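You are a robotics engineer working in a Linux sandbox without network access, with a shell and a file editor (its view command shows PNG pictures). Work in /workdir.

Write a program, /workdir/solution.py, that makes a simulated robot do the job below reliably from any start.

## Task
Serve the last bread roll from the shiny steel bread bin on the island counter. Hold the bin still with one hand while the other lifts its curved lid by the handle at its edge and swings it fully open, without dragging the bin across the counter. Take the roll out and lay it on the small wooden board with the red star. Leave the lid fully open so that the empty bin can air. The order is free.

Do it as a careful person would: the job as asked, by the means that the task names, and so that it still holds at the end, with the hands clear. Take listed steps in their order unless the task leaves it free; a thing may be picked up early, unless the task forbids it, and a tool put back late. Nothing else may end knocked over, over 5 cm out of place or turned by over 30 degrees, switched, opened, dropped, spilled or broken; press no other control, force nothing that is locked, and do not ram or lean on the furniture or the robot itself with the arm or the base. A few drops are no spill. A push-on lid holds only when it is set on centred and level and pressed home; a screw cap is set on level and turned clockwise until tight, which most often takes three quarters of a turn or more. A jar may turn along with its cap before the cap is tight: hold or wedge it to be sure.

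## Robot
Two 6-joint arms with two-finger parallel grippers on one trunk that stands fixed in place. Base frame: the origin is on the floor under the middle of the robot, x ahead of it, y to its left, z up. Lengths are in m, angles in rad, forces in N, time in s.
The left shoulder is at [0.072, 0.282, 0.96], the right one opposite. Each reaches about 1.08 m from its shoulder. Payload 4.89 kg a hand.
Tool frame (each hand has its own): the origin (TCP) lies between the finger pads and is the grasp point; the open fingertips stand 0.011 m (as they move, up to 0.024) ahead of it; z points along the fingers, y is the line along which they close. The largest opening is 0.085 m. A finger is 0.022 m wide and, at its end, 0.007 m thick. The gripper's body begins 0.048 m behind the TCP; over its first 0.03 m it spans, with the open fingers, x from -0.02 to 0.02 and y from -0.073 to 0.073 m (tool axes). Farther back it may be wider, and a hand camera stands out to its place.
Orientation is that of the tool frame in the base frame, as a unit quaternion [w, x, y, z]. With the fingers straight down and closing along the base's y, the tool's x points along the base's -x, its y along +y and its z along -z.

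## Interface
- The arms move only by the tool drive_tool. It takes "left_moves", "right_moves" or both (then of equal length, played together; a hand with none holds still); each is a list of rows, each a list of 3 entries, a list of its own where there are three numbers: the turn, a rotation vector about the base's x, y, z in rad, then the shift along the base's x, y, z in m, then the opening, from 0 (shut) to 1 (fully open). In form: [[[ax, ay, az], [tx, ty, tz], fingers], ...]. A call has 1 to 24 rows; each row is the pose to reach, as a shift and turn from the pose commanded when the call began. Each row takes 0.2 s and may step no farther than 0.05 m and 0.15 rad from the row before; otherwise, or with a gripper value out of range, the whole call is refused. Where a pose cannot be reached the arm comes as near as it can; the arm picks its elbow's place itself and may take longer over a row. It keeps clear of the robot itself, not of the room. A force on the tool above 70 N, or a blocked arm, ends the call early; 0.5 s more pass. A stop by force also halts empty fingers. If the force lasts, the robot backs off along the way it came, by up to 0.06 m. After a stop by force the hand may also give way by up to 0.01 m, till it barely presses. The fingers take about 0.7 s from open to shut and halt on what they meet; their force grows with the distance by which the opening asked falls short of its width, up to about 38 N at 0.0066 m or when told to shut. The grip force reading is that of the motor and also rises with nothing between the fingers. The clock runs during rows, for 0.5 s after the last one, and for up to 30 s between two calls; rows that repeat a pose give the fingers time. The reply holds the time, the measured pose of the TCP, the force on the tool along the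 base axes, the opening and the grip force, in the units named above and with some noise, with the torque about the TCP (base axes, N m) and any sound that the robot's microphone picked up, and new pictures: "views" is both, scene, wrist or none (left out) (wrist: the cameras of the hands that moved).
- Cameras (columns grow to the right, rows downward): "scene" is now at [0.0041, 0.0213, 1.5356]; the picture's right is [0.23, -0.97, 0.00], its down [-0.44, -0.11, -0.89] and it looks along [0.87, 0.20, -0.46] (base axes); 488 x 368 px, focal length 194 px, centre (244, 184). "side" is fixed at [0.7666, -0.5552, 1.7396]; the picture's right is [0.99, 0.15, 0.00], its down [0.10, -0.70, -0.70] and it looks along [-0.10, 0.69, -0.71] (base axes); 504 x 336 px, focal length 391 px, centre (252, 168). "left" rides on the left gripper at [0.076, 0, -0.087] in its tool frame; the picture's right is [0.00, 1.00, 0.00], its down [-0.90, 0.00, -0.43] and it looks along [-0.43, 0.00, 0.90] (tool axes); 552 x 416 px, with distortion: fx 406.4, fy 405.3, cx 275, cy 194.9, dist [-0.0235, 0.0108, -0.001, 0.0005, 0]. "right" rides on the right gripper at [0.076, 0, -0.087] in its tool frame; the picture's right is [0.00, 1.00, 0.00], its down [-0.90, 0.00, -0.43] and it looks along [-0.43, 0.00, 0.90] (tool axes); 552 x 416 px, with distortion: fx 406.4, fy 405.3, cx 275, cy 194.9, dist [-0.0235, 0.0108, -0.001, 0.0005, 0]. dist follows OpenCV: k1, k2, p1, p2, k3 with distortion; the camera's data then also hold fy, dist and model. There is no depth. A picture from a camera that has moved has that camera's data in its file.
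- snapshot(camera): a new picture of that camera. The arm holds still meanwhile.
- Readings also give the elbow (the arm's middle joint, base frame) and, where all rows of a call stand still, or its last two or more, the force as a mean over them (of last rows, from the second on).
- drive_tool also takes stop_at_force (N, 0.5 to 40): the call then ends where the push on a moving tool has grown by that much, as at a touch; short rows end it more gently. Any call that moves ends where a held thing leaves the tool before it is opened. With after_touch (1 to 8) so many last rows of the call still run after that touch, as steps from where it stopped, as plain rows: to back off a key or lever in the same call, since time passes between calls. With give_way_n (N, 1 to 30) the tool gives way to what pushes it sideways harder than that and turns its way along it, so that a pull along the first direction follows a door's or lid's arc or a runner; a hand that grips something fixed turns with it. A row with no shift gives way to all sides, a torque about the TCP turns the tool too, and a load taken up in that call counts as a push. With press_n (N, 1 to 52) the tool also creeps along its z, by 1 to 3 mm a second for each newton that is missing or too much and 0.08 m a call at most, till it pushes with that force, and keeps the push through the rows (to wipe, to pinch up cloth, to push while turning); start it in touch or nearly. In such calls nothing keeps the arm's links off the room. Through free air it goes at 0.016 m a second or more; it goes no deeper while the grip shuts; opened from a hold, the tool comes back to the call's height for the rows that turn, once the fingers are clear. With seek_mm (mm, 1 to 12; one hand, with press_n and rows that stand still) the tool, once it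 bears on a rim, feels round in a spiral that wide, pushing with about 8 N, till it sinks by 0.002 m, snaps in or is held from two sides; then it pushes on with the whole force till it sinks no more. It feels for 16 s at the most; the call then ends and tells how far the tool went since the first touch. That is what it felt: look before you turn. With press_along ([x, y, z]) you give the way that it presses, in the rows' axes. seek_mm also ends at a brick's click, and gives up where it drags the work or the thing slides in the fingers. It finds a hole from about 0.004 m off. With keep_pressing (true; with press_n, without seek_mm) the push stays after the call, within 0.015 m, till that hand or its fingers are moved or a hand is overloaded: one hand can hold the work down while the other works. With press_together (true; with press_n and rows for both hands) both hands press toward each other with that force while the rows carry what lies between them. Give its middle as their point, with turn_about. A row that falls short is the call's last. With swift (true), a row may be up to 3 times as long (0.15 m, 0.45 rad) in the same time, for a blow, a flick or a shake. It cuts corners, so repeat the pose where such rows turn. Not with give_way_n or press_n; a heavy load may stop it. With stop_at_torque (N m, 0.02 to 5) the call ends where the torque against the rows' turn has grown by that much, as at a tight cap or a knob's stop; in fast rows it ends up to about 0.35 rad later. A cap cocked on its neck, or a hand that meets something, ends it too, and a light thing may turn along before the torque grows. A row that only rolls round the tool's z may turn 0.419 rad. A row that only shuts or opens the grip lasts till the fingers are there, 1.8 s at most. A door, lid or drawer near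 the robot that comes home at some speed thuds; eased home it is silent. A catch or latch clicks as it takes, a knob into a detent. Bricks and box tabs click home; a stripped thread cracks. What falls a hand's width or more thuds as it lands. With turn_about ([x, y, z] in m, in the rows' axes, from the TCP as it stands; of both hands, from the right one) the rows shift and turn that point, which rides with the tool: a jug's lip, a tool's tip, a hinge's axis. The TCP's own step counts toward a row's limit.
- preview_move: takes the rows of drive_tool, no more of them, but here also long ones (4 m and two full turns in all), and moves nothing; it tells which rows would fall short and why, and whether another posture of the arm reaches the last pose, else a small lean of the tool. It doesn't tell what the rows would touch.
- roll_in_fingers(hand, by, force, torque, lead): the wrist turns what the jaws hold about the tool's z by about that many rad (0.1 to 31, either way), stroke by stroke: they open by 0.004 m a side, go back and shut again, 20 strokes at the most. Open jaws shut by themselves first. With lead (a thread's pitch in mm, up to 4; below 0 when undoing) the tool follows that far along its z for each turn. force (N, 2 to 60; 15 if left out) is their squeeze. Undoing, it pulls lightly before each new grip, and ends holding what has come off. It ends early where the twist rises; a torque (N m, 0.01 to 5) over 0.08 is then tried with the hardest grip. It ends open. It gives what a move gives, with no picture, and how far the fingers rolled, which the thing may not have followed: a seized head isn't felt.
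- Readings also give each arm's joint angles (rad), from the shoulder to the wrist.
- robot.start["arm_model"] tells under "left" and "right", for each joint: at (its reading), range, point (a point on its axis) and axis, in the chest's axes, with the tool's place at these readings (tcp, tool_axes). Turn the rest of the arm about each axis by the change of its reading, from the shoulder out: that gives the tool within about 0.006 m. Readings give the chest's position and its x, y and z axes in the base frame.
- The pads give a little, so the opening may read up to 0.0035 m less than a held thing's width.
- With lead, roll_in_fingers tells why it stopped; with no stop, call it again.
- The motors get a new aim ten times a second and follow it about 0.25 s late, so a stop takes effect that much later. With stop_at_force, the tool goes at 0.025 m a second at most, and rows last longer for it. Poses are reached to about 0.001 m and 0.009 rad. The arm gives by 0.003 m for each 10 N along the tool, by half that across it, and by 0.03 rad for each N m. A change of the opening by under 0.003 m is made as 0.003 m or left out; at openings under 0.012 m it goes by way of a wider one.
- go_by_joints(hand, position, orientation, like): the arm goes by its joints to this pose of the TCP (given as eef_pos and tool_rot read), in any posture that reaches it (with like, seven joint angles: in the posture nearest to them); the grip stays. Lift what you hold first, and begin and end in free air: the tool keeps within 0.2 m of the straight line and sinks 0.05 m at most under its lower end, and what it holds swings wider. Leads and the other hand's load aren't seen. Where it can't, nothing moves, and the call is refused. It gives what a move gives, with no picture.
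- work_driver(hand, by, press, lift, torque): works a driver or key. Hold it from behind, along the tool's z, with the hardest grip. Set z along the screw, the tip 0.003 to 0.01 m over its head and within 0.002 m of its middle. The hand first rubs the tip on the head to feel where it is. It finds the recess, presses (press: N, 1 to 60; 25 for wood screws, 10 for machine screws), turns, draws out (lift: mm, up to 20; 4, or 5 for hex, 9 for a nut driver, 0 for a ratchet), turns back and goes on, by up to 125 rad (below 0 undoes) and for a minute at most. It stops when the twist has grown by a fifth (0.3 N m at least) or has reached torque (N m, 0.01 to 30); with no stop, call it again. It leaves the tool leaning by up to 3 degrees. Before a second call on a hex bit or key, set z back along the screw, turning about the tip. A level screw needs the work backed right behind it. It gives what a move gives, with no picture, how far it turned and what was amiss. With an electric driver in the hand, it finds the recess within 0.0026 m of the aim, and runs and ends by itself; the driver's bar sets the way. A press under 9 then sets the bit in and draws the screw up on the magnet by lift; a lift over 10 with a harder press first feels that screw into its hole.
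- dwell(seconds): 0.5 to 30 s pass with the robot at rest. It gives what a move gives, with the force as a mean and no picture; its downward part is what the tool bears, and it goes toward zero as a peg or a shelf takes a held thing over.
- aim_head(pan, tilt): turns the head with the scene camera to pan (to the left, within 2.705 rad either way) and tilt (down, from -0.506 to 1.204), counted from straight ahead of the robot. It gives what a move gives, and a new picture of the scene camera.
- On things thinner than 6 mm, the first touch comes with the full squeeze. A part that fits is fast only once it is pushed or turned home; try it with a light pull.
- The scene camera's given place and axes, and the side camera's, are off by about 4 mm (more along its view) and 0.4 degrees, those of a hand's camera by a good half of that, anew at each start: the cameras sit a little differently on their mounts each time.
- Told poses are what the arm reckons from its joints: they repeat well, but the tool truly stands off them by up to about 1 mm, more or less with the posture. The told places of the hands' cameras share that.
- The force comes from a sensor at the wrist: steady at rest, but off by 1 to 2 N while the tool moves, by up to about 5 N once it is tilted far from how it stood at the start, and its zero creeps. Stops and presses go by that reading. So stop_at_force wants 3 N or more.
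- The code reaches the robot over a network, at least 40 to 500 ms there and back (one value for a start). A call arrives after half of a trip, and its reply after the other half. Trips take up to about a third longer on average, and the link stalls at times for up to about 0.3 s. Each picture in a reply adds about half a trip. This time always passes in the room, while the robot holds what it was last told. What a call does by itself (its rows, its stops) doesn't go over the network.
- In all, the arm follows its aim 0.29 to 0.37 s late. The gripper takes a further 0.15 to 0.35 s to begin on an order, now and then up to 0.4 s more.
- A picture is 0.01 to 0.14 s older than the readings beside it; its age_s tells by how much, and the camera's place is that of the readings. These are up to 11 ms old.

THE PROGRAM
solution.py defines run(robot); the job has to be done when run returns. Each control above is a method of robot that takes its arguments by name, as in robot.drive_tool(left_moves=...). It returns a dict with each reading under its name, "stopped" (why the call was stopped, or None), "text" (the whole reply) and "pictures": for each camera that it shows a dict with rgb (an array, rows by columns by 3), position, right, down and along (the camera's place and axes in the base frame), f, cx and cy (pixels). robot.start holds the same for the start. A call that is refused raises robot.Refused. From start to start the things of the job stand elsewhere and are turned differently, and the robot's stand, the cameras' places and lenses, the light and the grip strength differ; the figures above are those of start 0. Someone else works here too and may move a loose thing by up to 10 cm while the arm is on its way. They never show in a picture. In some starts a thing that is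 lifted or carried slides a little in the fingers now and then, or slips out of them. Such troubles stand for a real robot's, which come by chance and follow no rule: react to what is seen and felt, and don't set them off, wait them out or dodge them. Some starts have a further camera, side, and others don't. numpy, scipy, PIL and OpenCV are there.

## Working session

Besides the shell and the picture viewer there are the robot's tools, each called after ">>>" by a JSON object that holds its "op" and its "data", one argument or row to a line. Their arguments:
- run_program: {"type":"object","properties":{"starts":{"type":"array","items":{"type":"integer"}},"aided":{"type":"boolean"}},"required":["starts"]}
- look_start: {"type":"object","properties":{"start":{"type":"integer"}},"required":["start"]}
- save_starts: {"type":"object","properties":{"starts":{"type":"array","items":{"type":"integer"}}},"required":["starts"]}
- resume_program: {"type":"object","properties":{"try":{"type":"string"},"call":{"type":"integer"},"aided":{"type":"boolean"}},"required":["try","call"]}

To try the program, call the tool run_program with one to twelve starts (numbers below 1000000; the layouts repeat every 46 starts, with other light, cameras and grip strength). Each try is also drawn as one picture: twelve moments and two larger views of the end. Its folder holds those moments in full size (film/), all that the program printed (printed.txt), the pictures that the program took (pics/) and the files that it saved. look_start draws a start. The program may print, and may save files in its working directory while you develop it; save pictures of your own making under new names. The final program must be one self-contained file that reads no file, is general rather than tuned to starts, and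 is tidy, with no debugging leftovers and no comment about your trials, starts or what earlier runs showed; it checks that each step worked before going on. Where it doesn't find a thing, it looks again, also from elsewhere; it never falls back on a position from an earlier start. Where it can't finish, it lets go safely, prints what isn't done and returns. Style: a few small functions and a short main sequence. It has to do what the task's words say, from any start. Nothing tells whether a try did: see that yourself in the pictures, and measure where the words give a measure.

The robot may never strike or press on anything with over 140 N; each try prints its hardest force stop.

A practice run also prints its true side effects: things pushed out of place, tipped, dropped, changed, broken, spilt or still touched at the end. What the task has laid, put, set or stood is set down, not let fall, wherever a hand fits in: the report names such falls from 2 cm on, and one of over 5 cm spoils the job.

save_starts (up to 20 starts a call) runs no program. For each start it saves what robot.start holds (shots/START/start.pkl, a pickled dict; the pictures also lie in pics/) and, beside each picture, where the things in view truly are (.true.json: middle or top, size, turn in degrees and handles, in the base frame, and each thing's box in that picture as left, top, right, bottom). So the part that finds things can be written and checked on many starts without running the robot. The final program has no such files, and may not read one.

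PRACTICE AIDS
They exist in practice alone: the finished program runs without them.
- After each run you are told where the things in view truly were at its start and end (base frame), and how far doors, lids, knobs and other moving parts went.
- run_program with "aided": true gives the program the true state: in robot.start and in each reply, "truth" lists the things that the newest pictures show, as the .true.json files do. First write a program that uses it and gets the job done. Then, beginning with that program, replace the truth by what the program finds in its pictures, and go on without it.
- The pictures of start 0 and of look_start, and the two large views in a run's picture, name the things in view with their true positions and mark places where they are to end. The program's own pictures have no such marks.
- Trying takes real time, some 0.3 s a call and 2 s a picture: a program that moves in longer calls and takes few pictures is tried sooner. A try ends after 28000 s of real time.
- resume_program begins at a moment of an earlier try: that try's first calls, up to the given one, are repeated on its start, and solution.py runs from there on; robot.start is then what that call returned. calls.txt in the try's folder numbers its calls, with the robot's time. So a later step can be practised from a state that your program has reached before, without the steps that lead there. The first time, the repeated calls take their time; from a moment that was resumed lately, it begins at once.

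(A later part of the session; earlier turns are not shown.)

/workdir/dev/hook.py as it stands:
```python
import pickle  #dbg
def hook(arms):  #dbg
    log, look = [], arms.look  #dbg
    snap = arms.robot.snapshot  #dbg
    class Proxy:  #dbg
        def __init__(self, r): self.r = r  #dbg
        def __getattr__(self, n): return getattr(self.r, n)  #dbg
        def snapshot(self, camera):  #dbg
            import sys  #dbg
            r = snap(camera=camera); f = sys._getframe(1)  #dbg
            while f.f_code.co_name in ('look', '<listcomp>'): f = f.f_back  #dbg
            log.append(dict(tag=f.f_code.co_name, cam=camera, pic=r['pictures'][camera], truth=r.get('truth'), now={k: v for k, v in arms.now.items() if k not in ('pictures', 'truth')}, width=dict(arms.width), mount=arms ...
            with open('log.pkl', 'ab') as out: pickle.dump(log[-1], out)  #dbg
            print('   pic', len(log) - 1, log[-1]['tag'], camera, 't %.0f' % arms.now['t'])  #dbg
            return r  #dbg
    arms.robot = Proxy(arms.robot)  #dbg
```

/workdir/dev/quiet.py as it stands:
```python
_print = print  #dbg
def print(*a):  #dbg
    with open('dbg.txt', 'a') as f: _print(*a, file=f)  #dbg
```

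```bash
cd /workdir/dev; ls -la; cat mk.sh; wc -l p*.py quiet.py hook.py; cat p1_geom.py
```

```text
total 18396
drwxr-xr-x 2 agent agent    4096 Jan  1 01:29 .
drwxr-xr-x 8 agent agent    4096 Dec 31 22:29 ..
-rw-r--r-- 1 agent agent    2126 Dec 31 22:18 base.py
-rwxr-xr-x 1 agent agent     287 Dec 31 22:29 build.sh
-rw-r--r-- 1 agent agent    3941 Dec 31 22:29 collect.py
-rw-r--r-- 1 agent agent    2387 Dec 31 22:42 collect2.py
-rw-r--r-- 1 agent agent     329 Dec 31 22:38 data.py
-rw-r--r-- 1 agent agent     948 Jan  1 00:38 hook.py
-rw-r--r-- 1 agent agent    1198 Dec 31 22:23 kin.py
-rw-r--r-- 1 agent agent    1513 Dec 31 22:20 m1.py
-rw-r--r-- 1 agent agent    1249 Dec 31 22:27 m2.py
-rw-r--r-- 1 agent agent     867 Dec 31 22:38 m3.py
-rw-r--r-- 1 agent agent    1198 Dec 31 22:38 m4.py
-rw-r--r-- 1 agent agent    3231 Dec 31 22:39 m5.py
-rw-r--r-- 1 agent agent    1935 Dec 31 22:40 m6.py
-rw-r--r-- 1 agent agent     462 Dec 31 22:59 m7.py
-rw-r--r-- 1 agent agent     335 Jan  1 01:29 m8.py
-rwxr-xr-x 1 agent agent     126 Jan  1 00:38 mk.sh
-rw-r--r-- 1 agent agent     661 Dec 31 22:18 mont.py
-rw-r--r-- 1 agent agent    2924 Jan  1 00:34 o.txt
-rw-r--r-- 1 agent agent    1498 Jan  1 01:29 ov.py
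-rw-r--r-- 1 agent agent    9326 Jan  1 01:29 p1_geom.py
-rw-r--r-- 1 agent agent    9305 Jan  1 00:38 p2_plan.py
-rw-r--r-- 1 agent agent    6138 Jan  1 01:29 p3_motion.py
-rw-r--r-- 1 agent agent    5436 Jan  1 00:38 p4_view.py
-rw-r--r-- 1 agent agent    9154 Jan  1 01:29 p5_find.py
-rw-r--r-- 1 agent agent   10624 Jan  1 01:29 p6_job.py
-rw-r--r-- 1 agent agent     103 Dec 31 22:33 quiet.py
-rw-r--r-- 1 agent agent 4464278 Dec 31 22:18 scene_a.png
-rw-r--r-- 1 agent agent     540 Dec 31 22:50 showlog.py
-rw-r--r-- 1 agent agent 4338388 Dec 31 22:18 side_a.png
-rw-r--r-- 1 agent agent 4297775 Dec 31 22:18 side_b.png
-rw-r--r-- 1 agent agent     472 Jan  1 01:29 sl.py
-rw-r--r-- 1 agent agent     791 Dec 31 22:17 summ.py
-rw-r--r-- 1 agent agent     563 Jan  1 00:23 sv.py
-rw-r--r-- 1 agent agent     601 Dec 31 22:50 t3.py
-rw-r--r-- 1 agent agent     694 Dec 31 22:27 truth.py
-rw-r--r-- 1 agent agent 2477461 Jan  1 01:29 v.png
-rw-r--r-- 1 agent agent     514 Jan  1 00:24 v1.py
-rw-r--r-- 1 agent agent     471 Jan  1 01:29 v10.py
-rw-r--r-- 1 agent agent    2426 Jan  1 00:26 v2.py
-rw-r--r-- 1 agent agent    1682 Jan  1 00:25 v3.py
-rw-r--r-- 1 agent agent    1537 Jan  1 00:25 v4.py
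-rw-r--r-- 1 agent agent    1623 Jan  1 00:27 v5.py
-rw-r--r-- 1 agent agent    1341 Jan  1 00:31 v6.py
-rw-r--r-- 1 agent agent    1086 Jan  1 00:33 v7.py
-rw-r--r-- 1 agent agent    1542 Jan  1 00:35 v8.py
-rw-r--r-- 1 agent agent    1010 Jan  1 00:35 v9.py
-rw-r--r-- 1 agent agent 3026021 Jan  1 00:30 v_a.png
-rw-r--r-- 1 agent agent     885 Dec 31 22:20 vis.py
#!/bin/bash
cd /workdir/dev && ./build.sh p1_geom.py quiet.py hook.py p2_plan.py p4_view.py p5_find.py p3_motion.py p6_job.py
  206 p1_geom.py
  175 p2_plan.py
  120 p3_motion.py
   94 p4_view.py
  154 p5_find.py
  226 p6_job.py
    3 quiet.py
   16 hook.py
  994 total
from collections import namedtuple
from functools import lru_cache, partial

import cv2
import numpy as np
from scipy.spatial.transform import Rotation

rad = np.radians
UP = np.array([0.0, 0.0, 1.0])
SIDE = {"left": 1.0, "right": -1.0}
OTHER = {"left": "right", "right": "left"}

# The robot: link lengths, and joint ranges less a margin that also keeps off the singular postures.
UPPER_ARM, FOREARM, WRIST_OFFSET, WRIST, HAND, JAW = 0.425, 0.392, 0.134, 0.1, 0.242, 0.085
Q_MIN = np.array([-1.5, -1.2, 0.22, 0.2, 0.3, -2.98])
Q_MAX = np.array([1.5, 1.7, 2.6, 4.4, 2.8, 2.98])
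CAMERA_AT, CAMERA_TILT = np.array([0.076, 0.0, -0.087]), np.arcsin(0.43)

# The things: heights in the base frame, radii about the lid's hinge, angles up from the bin's front.
COUNTER_Z, BIN_FLOOR_Z, BOARD_Z, HINGE_Z = 0.95, 0.96, 0.962, 0.98
BIN_HALF, WALL_R, LID_R, BAR_R = 0.16, 0.128, 0.125, 0.146
BAR_SHUT, LID_TRAVEL = rad(13.2), rad(82)
ROLL_HALF, ROLL_RISE, ROLL_GRIP = np.array([0.043, 0.033, 0.023]), 0.021, 0.046
BOARD_HALF, STAR_AT = np.array([0.089, 0.054]), 0.06
BOWL_R, BOWL_Z, ABOVE_ALL = 0.145, 1.037, 1.15


# ---------------------------------------------------------------- geometry

def dot(a, b):
    return np.sum(a * b, -1)


def norm(v):
    return np.linalg.norm(v, axis=-1)


def unit(v):
    return v / (norm(v)[..., None] + 1e-12)


def mix(a, b, angle):
    """The direction that lies by `angle` from a toward b."""
    angle = np.asarray(angle)[..., None]
    return a * np.cos(angle) + b * np.sin(angle)


def heading(angle):
    return mix(np.array([1.0, 0, 0]), np.array([0, 1.0, 0]), angle)


def frame(z, x):
    """Tool axes (as columns) with this z and, as nearly as may be, this x."""
    z, x = np.broadcast_arrays(unit(z), x)
    x = unit(x - dot(x, z)[..., None] * z)
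    return np.stack([x, np.cross(z, x), z], -1)


def grid(*values):
    """Every combination of the values, one flat array for each."""
    return [g.ravel() for g in np.meshgrid(*values, indexing="ij")]


class Flat:
    """A thing that lies level, with its middle at (x, y, z) and its own x toward yaw."""

    def __init__(self, x, y, yaw, z):
        self.pose, self.centre, self.axes = np.array([x, y, yaw]), np.array([x, y, z]), frame(UP, heading(yaw))

    def local(self, points):
        return (points - self.centre) @ self.axes


class Bin(Flat):
    """The bread bin, centred on its hinge and facing along its own x, with its lid `opened` by an angle."""

    def __init__(self, x, y, facing, opened=0.0):
        super().__init__(x, y, facing, HINGE_Z)
        self.opened, (self.front, self.axis, _) = opened, self.axes.T

    def at(self, angle, radius, along=0.0):
        return (self.centre + np.asarray(radius)[..., None] * mix(self.front, UP, angle)
                + np.asarray(along)[..., None] * self.axis)

    def holds(self, points):
        return (np.abs(self.local(points)[..., :2]) < [WALL_R, BIN_HALF]).all(-1)

    def distance(self, points, swinging=False):
        """Distance of points from the bin; while the lid swings it counts as solid and without its handle."""
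        f, a, h = np.moveaxis(self.local(points), -1, 0)
        r, beyond = np.hypot(f, np.maximum(h, 0)), np.abs(a) - BIN_HALF
        body = r - LID_R
        if self.opened > LID_TRAVEL / 2 and not swinging:
            edge = np.hypot(f - 0.122 * np.cos(self.opened), h - 0.122 * np.sin(self.opened)) - 0.004
            back = np.where(np.arctan2(np.maximum(h, 0), f) > self.opened, np.abs(r - 0.119) - 0.007, edge)
            sill = slab(np.abs(f - 0.124) - 0.004, h)
            body = np.minimum(np.minimum(back, sill), slab(np.abs(f) - WALL_R, points[..., 2] - BIN_FLOOR_Z))
        bar = np.hypot(f - 0.138 * np.cos(BAR_SHUT + self.opened), h - 0.138 * np.sin(BAR_SHUT + self.opened))
        walls, handle = slab(r - WALL_R, np.abs(beyond + 0.004) - 0.004), slab(bar - 0.013, np.abs(a) - 0.043)
        return np.min([slab(body, beyond), walls] + ([] if swinging else [handle]), 0)


class Counter:
    """What is known of the things on the counter."""

    bin = board = bowl = bare = None

    def height(self, points):
        """The height of what a thing would lie on at these places."""
        return np.where(self.bin.holds(points), BIN_FLOOR_Z, np.where(self.on_board(points), BOARD_Z, COUNTER_Z))

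    def on_board(self, points, margin=0.0):
        return (np.abs(self.board.local(points)[..., :2]) < BOARD_HALF - margin).all(-1)

    def distance(self, points, swinging=False):
        """Distance of points from the counter and the things on it; before these are found, from all that is low."""
        z = points[..., 2]
        parts = [z - COUNTER_Z, self.bin.distance(points, swinging) if self.bin else slab(0.45 - points[..., 0], z - ABOVE_ALL)]
        if self.board:
            parts.append(slab((np.abs(self.board.local(points)[..., :2]) - BOARD_HALF).max(-1), z - BOARD_Z))
        if self.bowl:
            parts.append(slab(norm(self.bowl.local(points)[..., :2]) - BOWL_R - 0.012, z - BOWL_Z - 0.01))
        return np.min(parts, 0)


def slab(a, b):
    """Signed distance from the overlap of two bodies at right angles."""
    return np.hypot(np.maximum(a, 0), np.maximum(b, 0)) + np.minimum(np.maximum(a, b), 0)


# ---------------------------------------------------------------- the arms' model

def shoulder(hand):
    return np.array([0.06, 0.42 * SIDE[hand], 0.96])


def joints_for(hand, p, R):
    """The six joint angles (elbow up) that put the tool at p, R."""
    s, x, z = SIDE[hand], R[..., 0], R[..., 2]
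    c = p - HAND * z - shoulder(hand)
    pan = np.arctan2(c[..., 1], c[..., 0]) + s * np.arcsin(np.minimum(WRIST_OFFSET / norm(c[..., :2]), 1))
    out, side = heading(pan), heading(pan + np.pi / 2)
    w = unit(np.cross(z, side))
    u, h = dot(c - WRIST * w, out), (c - WRIST * w)[..., 2]
    q3 = np.arccos(np.clip((u * u + h * h - UPPER_ARM ** 2 - FOREARM ** 2) / (2 * UPPER_ARM * FOREARM), -1, 1))
    q2 = np.arctan2(u, h) - np.arctan2(FOREARM * np.sin(q3), UPPER_ARM + FOREARM * np.cos(q3))
    q4 = (q2 + q3 + np.pi / 2 - np.arctan2(dot(w, out), w[..., 2]) + 1.3) % (2 * np.pi) - 1.3
    q5 = np.arccos(np.clip(-s * dot(z, side), -1, 1))
    q6 = np.arctan2(s * dot(np.cross(w, x), z), -dot(w, x))
    return np.stack([-s * pan, q2, q3, q4, q5, q6], -1)


def links(hand, q):
    """For joint angles q: the tool's p and R, the elbow, the forearm's end, the inward and the wrist's direction."""
    s, (q1, q2, q3, q4, q5, q6) = SIDE[hand], np.moveaxis(q, -1, 0)
    out, inward = heading(-s * q1), heading(-s * (q1 + np.pi / 2))
    elbow = shoulder(hand) + UPPER_ARM * mix(UP, out, q2)
    end = elbow + FOREARM * mix(UP, out, q2 + q3)
    w = mix(UP, out, q2 + q3 - q4 + np.pi / 2)
    z = mix(inward, s * np.cross(inward, w), -q5)
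    R = frame(z, mix(-w, s * np.cross(z, w), q6))
    return end + WRIST_OFFSET * inward + WRIST * w + HAND * z, R, elbow, end, inward, w


def fingertip(width):
    """How far the fingertips stand ahead of the TCP at this opening."""
    return np.sqrt(0.0575 ** 2 - (width / 2 - 0.0057) ** 2) - 0.0333


def hand_balls(width):
    """The hand as balls (x, y, z, radius) in the tool frame; the first twelve are the finger pads."""
    g, tip = width / 2, fingertip(width)
    knuckle = np.array([0.061 - 0.006 * (1 - width / JAW), -0.064 - 0.022 * width / JAW])
    joint = np.array([g + 0.024, tip - 0.051])
    finger = [(0.007, g + 0.0035, tip - back, 0.004) for back in (0.004, 0.013, 0.022)]
    finger += [(0.005, g + 0.008, tip - 0.031, 0.008), (0.009, g + 0.008, tip - 0.047, 0.011),
               (0.007, *joint, 0.009), (0.005, *(joint + knuckle) / 2, 0.011), (0.005, *knuckle, 0.012)]
    balls = [(x * i, y * j, z, r) for x, y, z, r in finger for i in (1, -1) for j in (1, -1)]
    balls += [(0, 0.022, -0.085, 0.026), (0, -0.022, -0.085, 0.026), (0.05, 0, -0.11, 0.016), (0.083, 0, -0.102, 0.027)]
    return np.array(balls + [(0, 0, -z, r) for z, r in [(0.115, 0.042), (0.15, 0.043), (0.19, 0.045), (0.23, 0.048), (0.265, 0.05)]])


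def arm_balls(hand, q, width):
    """Centres and radii of the balls that make up a hand and its arm."""
    p, R, elbow, end, inward, w = links(hand, q)
    local = hand_balls(width)
    wrist, upper = end + WRIST_OFFSET * inward, elbow + 0.138 * inward
    balls = [(wrist + t * w, 0.048) for t in (-0.02, 0.02, 0.06)]
    balls += [(end + t * inward, 0.048) for t in (-0.015, 0.03, 0.08)]
    balls += [(end + t * (elbow - end), 0.046 + 0.02 * t) for t in (0.15, 0.3, 0.45, 0.6, 0.8, 1)]
    balls += [(upper + t * (shoulder(hand) - elbow), 0.07) for t in (0, 0.25, 0.5)]
    centres = np.concatenate([p[..., None, :] + local[:, :3] @ np.swapaxes(R, -1, -2),
                              np.stack([c for c, _ in balls], -2)], -2)
    return centres, np.concatenate([local[:, 3], [r for _, r in balls]])


def joint_room(q):
    """How far the nearest joint is from the end of its range; below 0 where the pose is out of reach."""
    return np.minimum(q - Q_MIN, Q_MAX - q).min(-1)


def arm_gap(first, second):
    """Least distance between two arms given as balls."""
    (a, ra), (b, rb) = first, second
    squares = dot(a, a)[..., :, None] + dot(b, b)[..., None, :] - 2 * a @ np.swapaxes(b, -1, -2)
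    return (np.sqrt(np.maximum(squares, 0)) - ra[:, None] - rb).min((-1, -2))
```

```bash
cd /workdir/dev; cat p2_plan.py; cat quiet.py hook.py
```

```text
from p1_geom import *  #dev


# ---------------------------------------------------------------- planning

PADS = 12
HOPELESS = 100


def strain(margin, wanted):
    """A cost that grows as a margin shrinks below what is wanted, and is prohibitive below 0."""
    return np.maximum(1 - margin / wanted, 0) ** 2 + HOPELESS * (margin < 0)


def pose_cost(hand, p, R, width, distance, wanted=0.012):
    """The cost of tool poses for reach and clearance, the finger pads' own clearance, and the joint angles."""
    q = joints_for(hand, p, R)
    centres, radii = arm_balls(hand, q, width)
    gaps = distance(centres) - radii
    cost = strain(joint_room(q), 0.35) + strain(gaps[..., PADS:].min(-1) - 0.003, wanted)
    return cost, gaps[..., :PADS].min(-1), q


def hold_pose(bin_, end, angle, turn, rise, lean, camera):
    """The shut fingertips' edge laid across an end wall's rim, rising inward so that it clears the lid."""
    normal, tangent = mix(bin_.front, UP, angle), mix(UP, -bin_.front, angle)
    edge = mix(mix(-end[..., None] * bin_.axis, tangent, turn), normal, rise)
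    square = frame(edge, -normal)
    R = frame(mix(square[..., 0], square[..., 1], lean), edge * camera[..., None])
    across = 0.007 * np.sign(-dot(R[..., 1], square[..., 0]))[..., None] * R[..., 1]
    return bin_.at(angle, WALL_R, end * (BIN_HALF - 0.002)) - fingertip(0) * R[..., 2] + across, R


def swing_pose(bin_, skew, first, last, camera, opened):
    """The hand on the handle's bar with the lid `opened`; its slope to the lid goes from first to last."""
    slope = BAR_SHUT + opened + first + (last - first) * opened / LID_TRAVEL
    z = -mix(mix(bin_.front, UP, slope), bin_.axis, skew)
    return bin_.at(BAR_SHUT + opened, BAR_R) - (fingertip(0.01) - 0.011) * z, frame(z, camera[..., None] * bin_.axis)


Opening = namedtuple("Opening", "cost holder opener hold swing")


def plan_opening(counter):
    """Choose which hand holds the bin and how, and how the other one swings the lid."""
    bin_, distance = counter.bin, partial(counter.distance, swinging=True)
    holds = grid([1, -1], rad([75, 90]), rad([-22, 0, 22]), rad([18, 28]), rad(np.arange(-72, 73, 12)), [1, -1])
    swings = grid(rad(np.arange(-50, 51, 10)), rad([0, 15, 30, 45]), rad([-60, -50, -40, -30, -15, 0]), [1, -1])
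    hold_p, hold_R = hold_pose(bin_, *holds)
    swing_p, swing_R = swing_pose(bin_, *(v[:, None] for v in swings), np.linspace(bin_.opened, LID_TRAVEL, 5))
    plans = []
    for holder, opener in OTHER.items():
        cost, _, hold_q = pose_cost(holder, hold_p, hold_R, 0, distance)
        hold_cost = (cost + strain(joint_room(joints_for(holder, hold_p + 0.06 * UP, hold_R)), 0.1)
                     + 0.6 * np.cos(holds[1]) + 0.4 * holds[2] ** 2 + holds[3] ** 2 + 0.15 * (holds[5] > 0))
        cost, pads, swing_q = pose_cost(opener, swing_p, swing_R, 0.022, distance)
        swing_cost = ((cost + strain(pads + 0.001, 0.005)).max(-1) + HOPELESS * (np.ptp(swing_q[..., 5], axis=1) > 3)
                      + 0.8 * swings[0] ** 2 + 0.5 * swings[1] ** 2 + 0.3 * swings[2] ** 2)
        best_swings = np.argsort(swing_cost)[:60]
        swinging = arm_balls(opener, swing_q[best_swings], 0.01)
        for h in np.argsort(hold_cost)[:60]:
            gap = arm_gap(arm_balls(holder, hold_q[h], 0), swinging).min(-1)
            total = hold_cost[h] + swing_cost[best_swings] + 2 * strain(gap - 0.015, 0.06)
            s = best_swings[total.argmin()]
            plans.append(Opening(total.min(), holder, opener, [v[h] for v in holds], [v[s] for v in swings]))
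    return min(plans, key=lambda plan: plan.cost)


def camera_pose(eye, target, x):
    """The tool pose that puts the hand's camera at eye, looking at target, the tool's x toward x."""
    R = frame(target - eye, x) @ Rotation.from_rotvec([0, CAMERA_TILT, 0]).as_matrix()
    return eye - R @ CAMERA_AT, R


def plan_look(hand, target, counter, q_now):
    """The cost and the tool pose of the best close view of target."""
    around, climb, reach, roll = grid(rad(np.arange(0, 360, 15)), rad([40, 50, 60, 70]), [0.3, 0.36], rad(np.arange(0, 360, 30)))
    toward = mix(heading(around), UP, climb)
    upright = frame(-toward, -UP)
    p, R = camera_pose(target + reach[:, None] * toward, target, mix(upright[..., 0], upright[..., 1], roll))
    cost, pads, q = pose_cost(hand, p, R, JAW, counter.distance, 0.04)
    ranges = np.linspace(0.04, 0.2, 5)
    sight = (counter.distance(target + ranges[:, None] * toward[:, None]) / ranges).min(-1)
    cost += strain(pads - 0.015, 0.04) + 3 * strain(sight - 0.1, 0.6) + (climb - rad(60)) ** 2 + 0.05 * norm(q - q_now)
    return cost.min(), p[cost.argmin()], R[cost.argmin()]


Carry = namedtuple("Carry", "cost hand path R")


def roll_distance(points, roll):
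    d = roll.local(points) / ROLL_HALF
    return norm(d) * (norm(d) - 1) / (norm(d / ROLL_HALF) + 1e-9)


def grasps(hand, roll, distance):
    """The most promising tool poses for taking the roll across its width, and their costs."""
    askew, bank, tilt, camera, back = grid(rad(np.arange(-60, 61, 5)), rad([-12, -6, 0, 6, 12]),
                                           rad(np.arange(-70, 71, 7)), [1, -1], [0.003, 0.008])
    y = mix(heading(roll.pose[2] + np.pi / 2 - askew), UP, bank)
    down = frame(y, -UP)
    z = mix(down[..., 0], down[..., 1], tilt)
    p, R = roll.centre - back[:, None] * z, frame(z, camera[:, None] * np.cross(y, z))
    play = JAW / 2 - norm(y @ roll.axes * ROLL_HALF)
    cost, pads, _ = pose_cost(hand, p, R, JAW, distance)
    pads = np.minimum(pads, pose_cost(hand, p, R, ROLL_GRIP, distance)[1])
    cost += strain(pads - 0.001, 0.006) + strain(play - 0.002, 0.008) + 0.4 * askew ** 2 + bank ** 2 + 20 * back
    best = np.argsort(cost)[:300]
    return p[best], R[best], cost[best]


def ways_out(hand, p, R, roll, counter):
    """For each grasp, the best three legs to leave with the roll (and, backwards, to come), and their cost."""
    bin_, distance = counter.bin, counter.distance
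    swerve, climb, home = grid(rad([-45, -20, 0, 20, 45]), rad([0, 25, 50]), [0, 0.8])
    first = mix(-R[:, None, :, 2], R[:, None, :, 0], swerve)
    if bin_.holds(roll.centre):
        homeward = home[:, None] * unit(shoulder(hand) - roll.centre)
        later = unit(mix(bin_.front, UP, climb) + homeward / 2), unit(mix(bin_.front, UP, rad(55)) + homeward)
    else:
        later = first, first
    legs = np.stack(np.broadcast_arrays(0.04 * first, 0.05 * later[0], 0.06 * later[1]), -2)
    shifts = np.cumsum(np.repeat(legs / 2, 2, -2), -2)
    ps, Rs = p[:, None, None] + shifts, R[:, None, None]
    cost, pads, _ = pose_cost(hand, ps, np.broadcast_to(Rs, ps.shape + (3,)), JAW, distance)
    fingers = hand_balls(JAW)[:32]
    graze = roll_distance(ps[..., None, :] + fingers[:, :3] @ np.swapaxes(Rs, -1, -2), roll) - fingers[:, 3]
    cost = ((cost + strain(pads - 0.001, 0.006)).max(-1) + strain(graze[:, :, 1:].min((-1, -2)) - 0.001, 0.006)
            + strain(distance(roll.centre + shifts[:, :, 2:]).min(-1) - 0.03, 0.014)
            + strain(first[..., 2] - 0.1, 0.4) + 0.05 * swerve ** 2)
    best = np.arange(len(p)), cost.argmin(-1)
    return ps[best][:, 1::2], cost[best]


def plan_drop(hand, offset, R, spots, distance):
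    """For grasps (offset of the TCP from the roll, R): the best tool pose to lay the roll on one of the spots."""
    turn, k = grid(rad(np.arange(0, 360, 10)), np.arange(len(spots.centre)))
    about = Rotation.from_rotvec(turn[:, None] * UP).as_matrix()
    ps, Rs = spots.centre[k] + (about @ offset[:, None, :, None])[..., 0], about @ R[:, None]
    cost = spots.cost[k] + strain(joint_room(joints_for(hand, above(ps, Rs), Rs)), 0.1)
    near = cost < HOPELESS
    fit, pads, _ = pose_cost(hand, ps[near], Rs[near], JAW, distance, 0.025)
    cost[near] += fit + strain(pads, 0.008)
    best = np.arange(len(offset)), cost.argmin(-1)
    return ps[best], Rs[best], cost[best]


def above(p, R):
    """Where the hand waits before it lays the roll down, and withdraws to."""
    return p + 0.03 * UP - 0.03 * R[..., 2]


Spots = namedtuple("Spots", "centre cost")


def landing_spots(counter, detour=None):
    """Where the roll's middle may go: over the board or, at the cost of a detour, over the bare counter."""
    shift = np.array([0, -0.02, 0.02, -0.035, 0.035])
    centre, cost = counter.board.centre + shift[:, None] * counter.board.axes[:, 0], 250 * shift ** 2
    if detour:
        centre, cost = np.vstack([centre, counter.bare]), np.r_[cost, detour + 0.05 * np.arange(len(counter.bare))]
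    return Spots(centre + ROLL_RISE * UP, cost)


def plan_carry(roll, spots, counter):
    """The best hand, grasp and way out to bring the roll to one of the spots."""
    plans = []
    for hand in SIDE:
        p, R, cost = grasps(hand, roll, counter.distance)
        way, way_cost = ways_out(hand, p, R, roll, counter)
        drop_cost = plan_drop(hand, p - roll.centre, R, spots, counter.distance)[2]
        k = (cost + way_cost + drop_cost).argmin()
        print('   carry', hand, np.round([cost[k], way_cost[k], drop_cost[k]], 2), 'z', R[k, :, 2].round(2), 'x', R[k, :, 0].round(2))  #dbg
        plans.append(Carry((cost + way_cost + drop_cost)[k], hand, np.vstack([p[k], way[k]]), R[k]))
    return min(plans, key=lambda plan: plan.cost)
_print = print  #dbg
def print(*a):  #dbg
    with open('dbg.txt', 'a') as f: _print(*a, file=f)  #dbg
import pickle  #dbg
def hook(arms):  #dbg
    log, look = [], arms.look  #dbg
    snap = arms.robot.snapshot  #dbg
    class Proxy:  #dbg
        def __init__(self, r): self.r = r  #dbg
        def __getattr__(self, n): return getattr(self.r, n)  #dbg
        def snapshot(self, camera):  #dbg
            import sys  #dbg
            r = snap(camera=camera); f = sys._getframe(1)  #dbg
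            while f.f_code.co_name in ('look', '<listcomp>'): f = f.f_back  #dbg
            log.append(dict(tag=f.f_code.co_name, cam=camera, pic=r['pictures'][camera], truth=r.get('truth'), now={k: v for k, v in arms.now.items() if k not in ('pictures', 'truth')}, width=dict(arms.width), mount=arms.mount))  #dbg
            with open('log.pkl', 'ab') as out: pickle.dump(log[-1], out)  #dbg
            print('   pic', len(log) - 1, log[-1]['tag'], camera, 't %.0f' % arms.now['t'])  #dbg
            return r  #dbg
    arms.robot = Proxy(arms.robot)  #dbg
```

```bash
cd /workdir/dev; cat p4_view.py p5_find.py
```

```text
from p2_plan import *  #dev


# ---------------------------------------------------------------- seeing

class View:
    """A picture without lens distortion, its camera, and what it shows where the robot is not in the way."""

    def __init__(self, picture, shift=0.0, robot_balls=()):
        self.eye = np.array(picture["position"]) + shift
        self.axes = np.array([picture["right"], picture["down"], picture["along"]])
        self.K = np.array([[picture["f"], 0, picture["cx"]], [0, picture.get("fy", picture["f"]), picture["cy"]], [0, 0, 1]])
        self.rgb = cv2.undistort(picture["rgb"], self.K, np.array(picture.get("dist", np.zeros(5)))).astype(np.float32)
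        self.free = np.pad(np.ones(np.subtract(self.rgb.shape[:2], 12), np.float32), 6)
        shell = unit(np.random.default_rng(0).normal(size=(80, 3)))
        for centres, radii in robot_balls:
            for centre, radius in zip(centres, radii + 0.005):
                if (centre - self.eye) @ self.axes[2] > radius + 0.005:
                    cv2.fillConvexPoly(self.free, cv2.convexHull(self.pixels(centre + radius * shell).astype(np.int32)), 0)
        self.tone = cv2.GaussianBlur(np.log(self.rgb + 15), (0, 0), 0.9)
        self.warmth, self.redness = self.tone[..., 0] - self.tone[..., 2], self.tone[..., 0] - self.tone[..., 1]
        # Each pixel's edge as a vector at twice the gradient's angle, weak and strong edges alike.
        down, right = np.gradient(self.tone, axis=(0, 1))
        edges = np.stack([(right ** 2 - down ** 2).sum(-1), (2 * right * down).sum(-1)], -1)
        self.edges = edges * (self.free / (cv2.GaussianBlur(norm(edges), (0, 0), 3) + 3e-4))[..., None]

    def pixels(self, points):
        p = (points - self.eye).astype(np.float32) @ (self.K @ self.axes).T.astype(np.float32)
        return p[..., :2] / np.maximum(p[..., 2:], 1e-3)

    def sample(self, image, points, spread=0.0):
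        """The image's values where the points appear, blurred over about `spread` metres; 0 outside it."""
        sigma = np.clip(spread * self.K[0, 0] / norm(points[..., 0, :] - self.eye).mean(), 0.6, 12)
        uv = self.pixels(points).reshape(-1, points.shape[-2], 2)
        values = cv2.remap(cv2.GaussianBlur(image, (0, 0), sigma), uv, None, cv2.INTER_LINEAR)
        return values.reshape(points.shape[:-1] + image.shape[2:])

    def agreement(self, points, tangents, spread):
        """How well the picture's edges run along these tangents at these points: about 1 if so, 0 by chance."""
        u, v = np.moveaxis(self.pixels(points + 0.001 * tangents) - self.pixels(points), -1, 0)
        e = self.sample(self.edges, points, spread)
        return (e[..., 0] * (v * v - u * u) - 2 * e[..., 1] * u * v) / (u * u + v * v + 1e-6)


def ramp(value, low, high):
    return np.clip((value - low) / (high - low), 0, 1)


def climb(score, start, spreads, steps):
    """The nearby peak of a score, followed from a blurred match down to a sharp one, and its height."""
    offsets = np.unique(np.stack(grid(*[np.arange(-3, 4)] * 3), -1) * steps, axis=0)
    for spread in spreads:
        for step in (spread, spread / 3):
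            heights = score(start + step * offsets, spread)
            start = start + step * offsets[heights.argmax()]
    return start, heights.max()


def search(score, xs, ys, yaws, spreads, steps):
    """The best pose (x, y, yaw) near the given ones, either way round, and its score."""
    poses = np.stack(grid(xs, ys, yaws), -1)
    heights = np.concatenate([score(part, spreads[0]) for part in np.array_split(poses, len(poses) // 3000 + 1)])
    peaks = []
    for _ in range(3):
        best = poses[heights.argmax()]
        heights[(norm((poses - best)[:, :2]) < 0.025) & (np.abs(np.sin(poses[:, 2] - best[2])) < 0.3)] = -np.inf
        peaks += [climb(score, best + [0, 0, flip], spreads[1:], steps) for flip in (0, np.pi)]
    return max(peaks, key=lambda peak: peak[1])


def place(points, poses, shift=1):
    """Points (or, without shift, directions) of a thing's own frame for each of its poses (x, y, yaw)."""
    return points @ np.swapaxes(frame(UP, heading(poses[:, 2])), 1, 2) + poses[:, None] * [shift, shift, 0]


def strokes(ends, count):
    """Points along straight strokes, given by their ends, and the tangents there."""
    a, b = np.moveaxis(np.array(ends, float), -2, 0)
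    share = (np.arange(count)[:, None, None] + 0.5) / count
    return (a + share * (b - a)).reshape(-1, 3), np.tile(unit(b - a), (count, 1))


def mount_error(picture, p, R):
    """How far a hand's camera sits off its told place (tool axes), from where it sees the open finger pads."""
    x, inner, rubber, outer, root, tip = 0.0112, 0.0427, 0.0444, 0.0494, -0.0261, 0.0085
    pad = np.array([[(x, outer, root), (x, outer, tip)], [(x, rubber, root), (x, rubber, tip)],
                    [(x, rubber, tip), (x, outer, tip)], [(x, rubber, root), (x, outer, root)],
                    [(0.008, inner, 0.0115), (-0.006, inner, 0.0115)], [(-0.0106, inner, -0.014), (-0.0106, inner, 0.0045)]])
    points, tangents = strokes(np.vstack([pad, pad * [1, -1, 1]]), 10)
    view = View(picture)
    score = lambda errors, spread: view.agreement(p + (points - errors[:, None]) @ R.T, tangents @ R.T, spread).mean(-1)
    error, height = climb(score, np.zeros(3), (0.001, 0.0002), 2.5)
    print('   mount', np.round(error, 4), '%.2f' % height)  #dbg
    return error if height > 1 else np.zeros(3)
from p4_view import *  #dev


@lru_cache
def bin_edges(opened):
    """The bin's edges in its own frame: points, tangents, the side each is seen from, and the handle's thickness."""
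    bin_, parts = Bin(0, 0, 0), []

    def add(ends, count, face, radius=0.0):
        points, tangents = strokes(ends, count)
        parts.append((points, tangents, np.tile(np.broadcast_to(face, (len(ends), 3)), (count, 1)), np.full(len(points), radius)))

    lid, back = opened + rad(np.arange(0.2, 100, 16)), rad(np.arange(106.4, 170, 15.2))
    angles = np.r_[lid, back[back > lid[-1]]]
    add(bin_.at(angles[:, None], np.where(angles > lid[-1], 0.1175, LID_R)[:, None], [-0.15, 0.15]), 5, mix(bin_.front, UP, angles))
    arc, bar = rad(np.arange(0, 180, 15)), BAR_SHUT + opened
    radial, outward = mix(bin_.front, UP, arc + rad(7.5)), mix(bin_.front, UP, bar) + 0.5 * UP
    for s in (1, -1):
        add([[(0.124 * s, -0.15, BIN_FLOOR_Z), (0.124 * s, 0.15, BIN_FLOOR_Z)]], 5, s * bin_.front)
        add([[(-0.12, 0.1605 * s, 0.961), (0.12, 0.1605 * s, 0.961)]], 8, s * bin_.axis)
        for along, face in ((0.151, radial), (0.1605, radial), (0.1605, s * bin_.axis)):
            add(bin_.at(arc[:, None] + rad([0, 15]), WALL_R + 0.001, s * along), 1, face)
        add([bin_.at(bar, BAR_R, [-0.033, 0.033])], 5, outward, 0.0045 * s)
        add(bin_.at(bar, [0.128, 0.14], [[-0.038], [0.038]]), 2, outward, 0.0045 * s)
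    return [np.concatenate(part) for part in zip(*parts)]


def bin_score(views, opened, poses, spread, per_point=False):
    """How well the views show the bin in these poses: in all, or on average over its edges in sight."""
    points, tangents, faces, radius = bin_edges(opened)
    points, tangents, faces = place(points, poses), place(tangents, poses, 0), place(faces, poses, 0)
    total, count = 0, 5
    for view in views:
        sight = unit(view.eye - points)
        outline, facing = points + radius[:, None] * unit(np.cross(sight, tangents)), dot(faces, sight) > 0.1
        total = total + dot(view.agreement(outline, tangents, spread), facing)
        if per_point:
            count = count + dot(view.sample(view.free, outline), facing)
    return total / count if per_point else total


def fit_bin(views, bin_, spreads, turn):
    """The bin refitted near where it was, and how well each view shows it there (about 1 if well)."""
    pose = climb(partial(bin_score, views, bin_.opened), bin_.pose, spreads, [1, 1, turn])[0]
    quality = [bin_score([view], bin_.opened, pose[None], spreads[-1], True)[0] for view in views]
    print('   fit_bin', np.round(pose, 4), np.round(quality, 2), 'opened %.1f' % np.degrees(bin_.opened))  #dbg
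    return Bin(*pose, bin_.opened), quality


def find_bin(views, known):
    """The bin and how far its lid is open: where it was known to be, else wherever it shows best."""
    for bin_ in (known, None) if known else (None,):
        if not bin_:
            pose = search(partial(bin_score, views, known.opened if known else 0.0), np.arange(0.65, 1.05, 0.015),
                          np.arange(-0.3, 0.55, 0.015), rad(np.arange(0, 180, 6)), (0.007, 0.005, 0.002), [1, 1, 6])[0]
            bin_ = Bin(*pose)
        bin_, quality = fit_bin(views[:2], Bin(*bin_.pose, lid_angle(views[:2], bin_)), (0.003, 0.002), 6)
        if max(quality) > 0.65:
            return bin_


def lid_angle(views, bin_):
    """How far the lid is open: its edges have to fit, and the dark inside has to show up to its rim."""
    angles = rad(np.arange(0, 86))
    heights = np.array([bin_score(views, angle, bin_.pose[None], 0.0015)[0] for angle in angles])
    h0 = heights.copy()  #dbg
    points = bin_.at(angles[:, None], LID_R, np.linspace(-0.11, 0.11, 9))
    for view in views:
        facing = dot(unit(view.eye - points), mix(bin_.front, UP, angles)[:, None]) > 0.25
        dark = view.free * (0.5 - ramp(view.tone[..., 1], np.log(60), np.log(100)))
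        heights += 3 * np.cumsum((view.sample(dark, points) * facing).mean(-1))
    far = np.abs(np.arange(86) - heights.argmax()) > 5  #dbg
    print('   lid', np.argmax(heights), 'margin %.0f' % (heights.max() - heights[far].max()), 'edges alone', np.argmax(h0))  #dbg
    return angles[heights.argmax()]


def board_score(views, poses, spread):
    """For each view up to 1 for wood that fills the board's outline and ends there, and up to 0.5 for the star."""
    u, v = grid(np.linspace(-1, 1, 7), np.linspace(-1, 1, 5))
    rim = np.maximum(np.abs(u), np.abs(v)) == 1
    at = lambda xy: place(np.c_[xy, np.full(len(xy), BOARD_Z)], poses)
    inside, outside, star = at(np.c_[u, v] * (BOARD_HALF - 0.007)), at((np.c_[u, v] * (BOARD_HALF + 0.01))[rim]), at([[STAR_AT, 0]])
    total = 0
    for view in views:
        wood = view.free * ramp(view.warmth, 0.5, 0.7) * ramp(view.redness, 0.1, 0.2)
        filled = view.sample(wood, inside, spread).mean(-1) - 1.5 * view.sample(wood, outside, spread).mean(-1)
        red = view.sample(view.free * ramp(view.redness, 0.5, 0.7), star, spread + 0.002)[:, 0]
        total = total + np.maximum(filled, -0.2) + 0.5 * red
    return total


def find_board(views):
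    pose, height = search(partial(board_score, views), np.arange(0.55, 1.1, 0.02), np.arange(-0.5, 0.6, 0.02),
                          rad(np.arange(0, 180, 15)), (0.01, 0.006, 0.003), [1, 1, 12])
    print('   board', np.round(pose, 4), '%.2f' % height, [round(float(board_score([v], pose[None], 0.003)[0]), 2) for v in views])  #dbg
    return Flat(*pose, BOARD_Z) if height > 0.9 else None


def find_bowl(views, bin_):
    """The fruit bowl, which the arms have to keep clear of, by its rim."""
    around = rad(np.arange(0, 360, 6))
    rim, tangents = BOWL_R * heading(around) + BOWL_Z * UP, heading(around + np.pi / 2)

    def score(poses, spread):
        shown = sum(view.agreement(rim + poses[:, None] * [1, 1, 0], tangents, spread).mean(-1) for view in views)
        return shown * (bin_.distance(poses * [1, 1, 0] + BOWL_Z * UP) > BOWL_R / 2)
    pose, height = search(score, np.arange(0.6, 1.05, 0.01), np.arange(-0.7, 0.7, 0.01), [0], (0.006, 0.004), [1, 1, 0])
    print('   bowl', np.round(pose, 4), '%.2f' % height)  #dbg
    return Flat(*pose, BOWL_Z) if height > 0.5 else None


def bare_spots(views, counter):
    """A few places of plain counter with room around them, those first that both hands reach best."""
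    spots = np.stack(grid(np.arange(0.55, 1.0, 0.02), np.arange(-0.3, 0.45, 0.02), [COUNTER_Z]), -1)
    disc = np.vstack([radius * heading(rad(np.arange(0, 360, 30))) for radius in (0.025, 0.05)])
    bare = np.zeros(len(spots), bool)
    for view in views:
        tones = view.sample(view.tone, spots[:, None] + disc, 0.002)
        seen = view.sample(view.free, spots[:, None] + disc).min(-1) > 0.5
        beside = view.sample(view.tone, counter.board.centre + 2.3 * disc[12:], 0.002)
        difference = np.median(tones, 1) - np.median(beside, 0)
        bare |= seen & (np.ptp(tones, axis=1).max(-1) < 0.35) & (np.ptp(difference, axis=1) < 0.12) & (np.abs(difference[:, 1]) < 0.5)
    spots = spots[bare & (counter.distance(spots + 0.09 * UP) > 0.07) & ~counter.on_board(spots, -0.05)]
    spots = spots[np.argsort(np.maximum(*(norm(spots - shoulder(hand)) for hand in SIDE)))]
    apart = []
    for spot in spots:
        if all(norm(spot - other) > 0.05 for other in apart):
            apart.append(spot)
    return np.reshape(apart[:8], (-1, 3))


def roll_score(views, counter, poses, spread):
    """How well the views show the outline of a roll in these poses, filled with the colour of crust."""
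    centre = poses * [1, 1, 0]
    centre[:, 2] = counter.height(centre) + ROLL_RISE
    axes, around = np.swapaxes(frame(UP, heading(poses[:, 2])), 1, 2), rad(np.arange(0, 360, 12))
    total = 0
    for view in views:
        sight = (axes @ (view.eye - centre)[..., None])[..., 0] / ROLL_HALF
        across, near = frame(sight, [1.0, 0.01, 0.02])[:, None], 1 / dot(sight, sight)[:, None, None]
        ring, tangents = (mix(across[..., 0], across[..., 1], around + turn) * ROLL_HALF @ axes for turn in (0, np.pi / 2))
        middle = centre[:, None] + near * (view.eye - centre)[:, None]
        crust = view.free * ramp(view.warmth, 0.25, 0.4) * ramp(view.redness, 0.05, 0.12)
        filled = view.sample(crust, middle + 0.6 * ring[:, ::3], spread).mean(-1)
        total = total + filled * np.minimum(view.agreement(middle + np.sqrt(1 - near) * ring, unit(tangents), spread), 1).mean(-1)
    return total


def find_roll(views, counter, near=None, least=0.6):
    """The roll, anywhere on the counter or within a few centimetres of `near`."""
    xs, ys = (np.arange(0.5, 1.15, 0.012), np.arange(-0.5, 0.65, 0.012)) if near is None else near[:2, None] + np.arange(-0.04, 0.041, 0.008)
    pose, height = search(partial(roll_score, views, counter), xs, ys, rad(np.arange(0, 180, 30)), (0.005, 0.003, 0.0012), [1, 1, 40])
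    print('   roll', np.round(pose, 4), '%.2f' % height, [round(float(roll_score([v], counter, pose[None], 0.0012)[0]), 2) for v in views])  #dbg
    return Flat(*pose, counter.height(pose * [1, 1, 0]) + ROLL_RISE) if height > least else None
```

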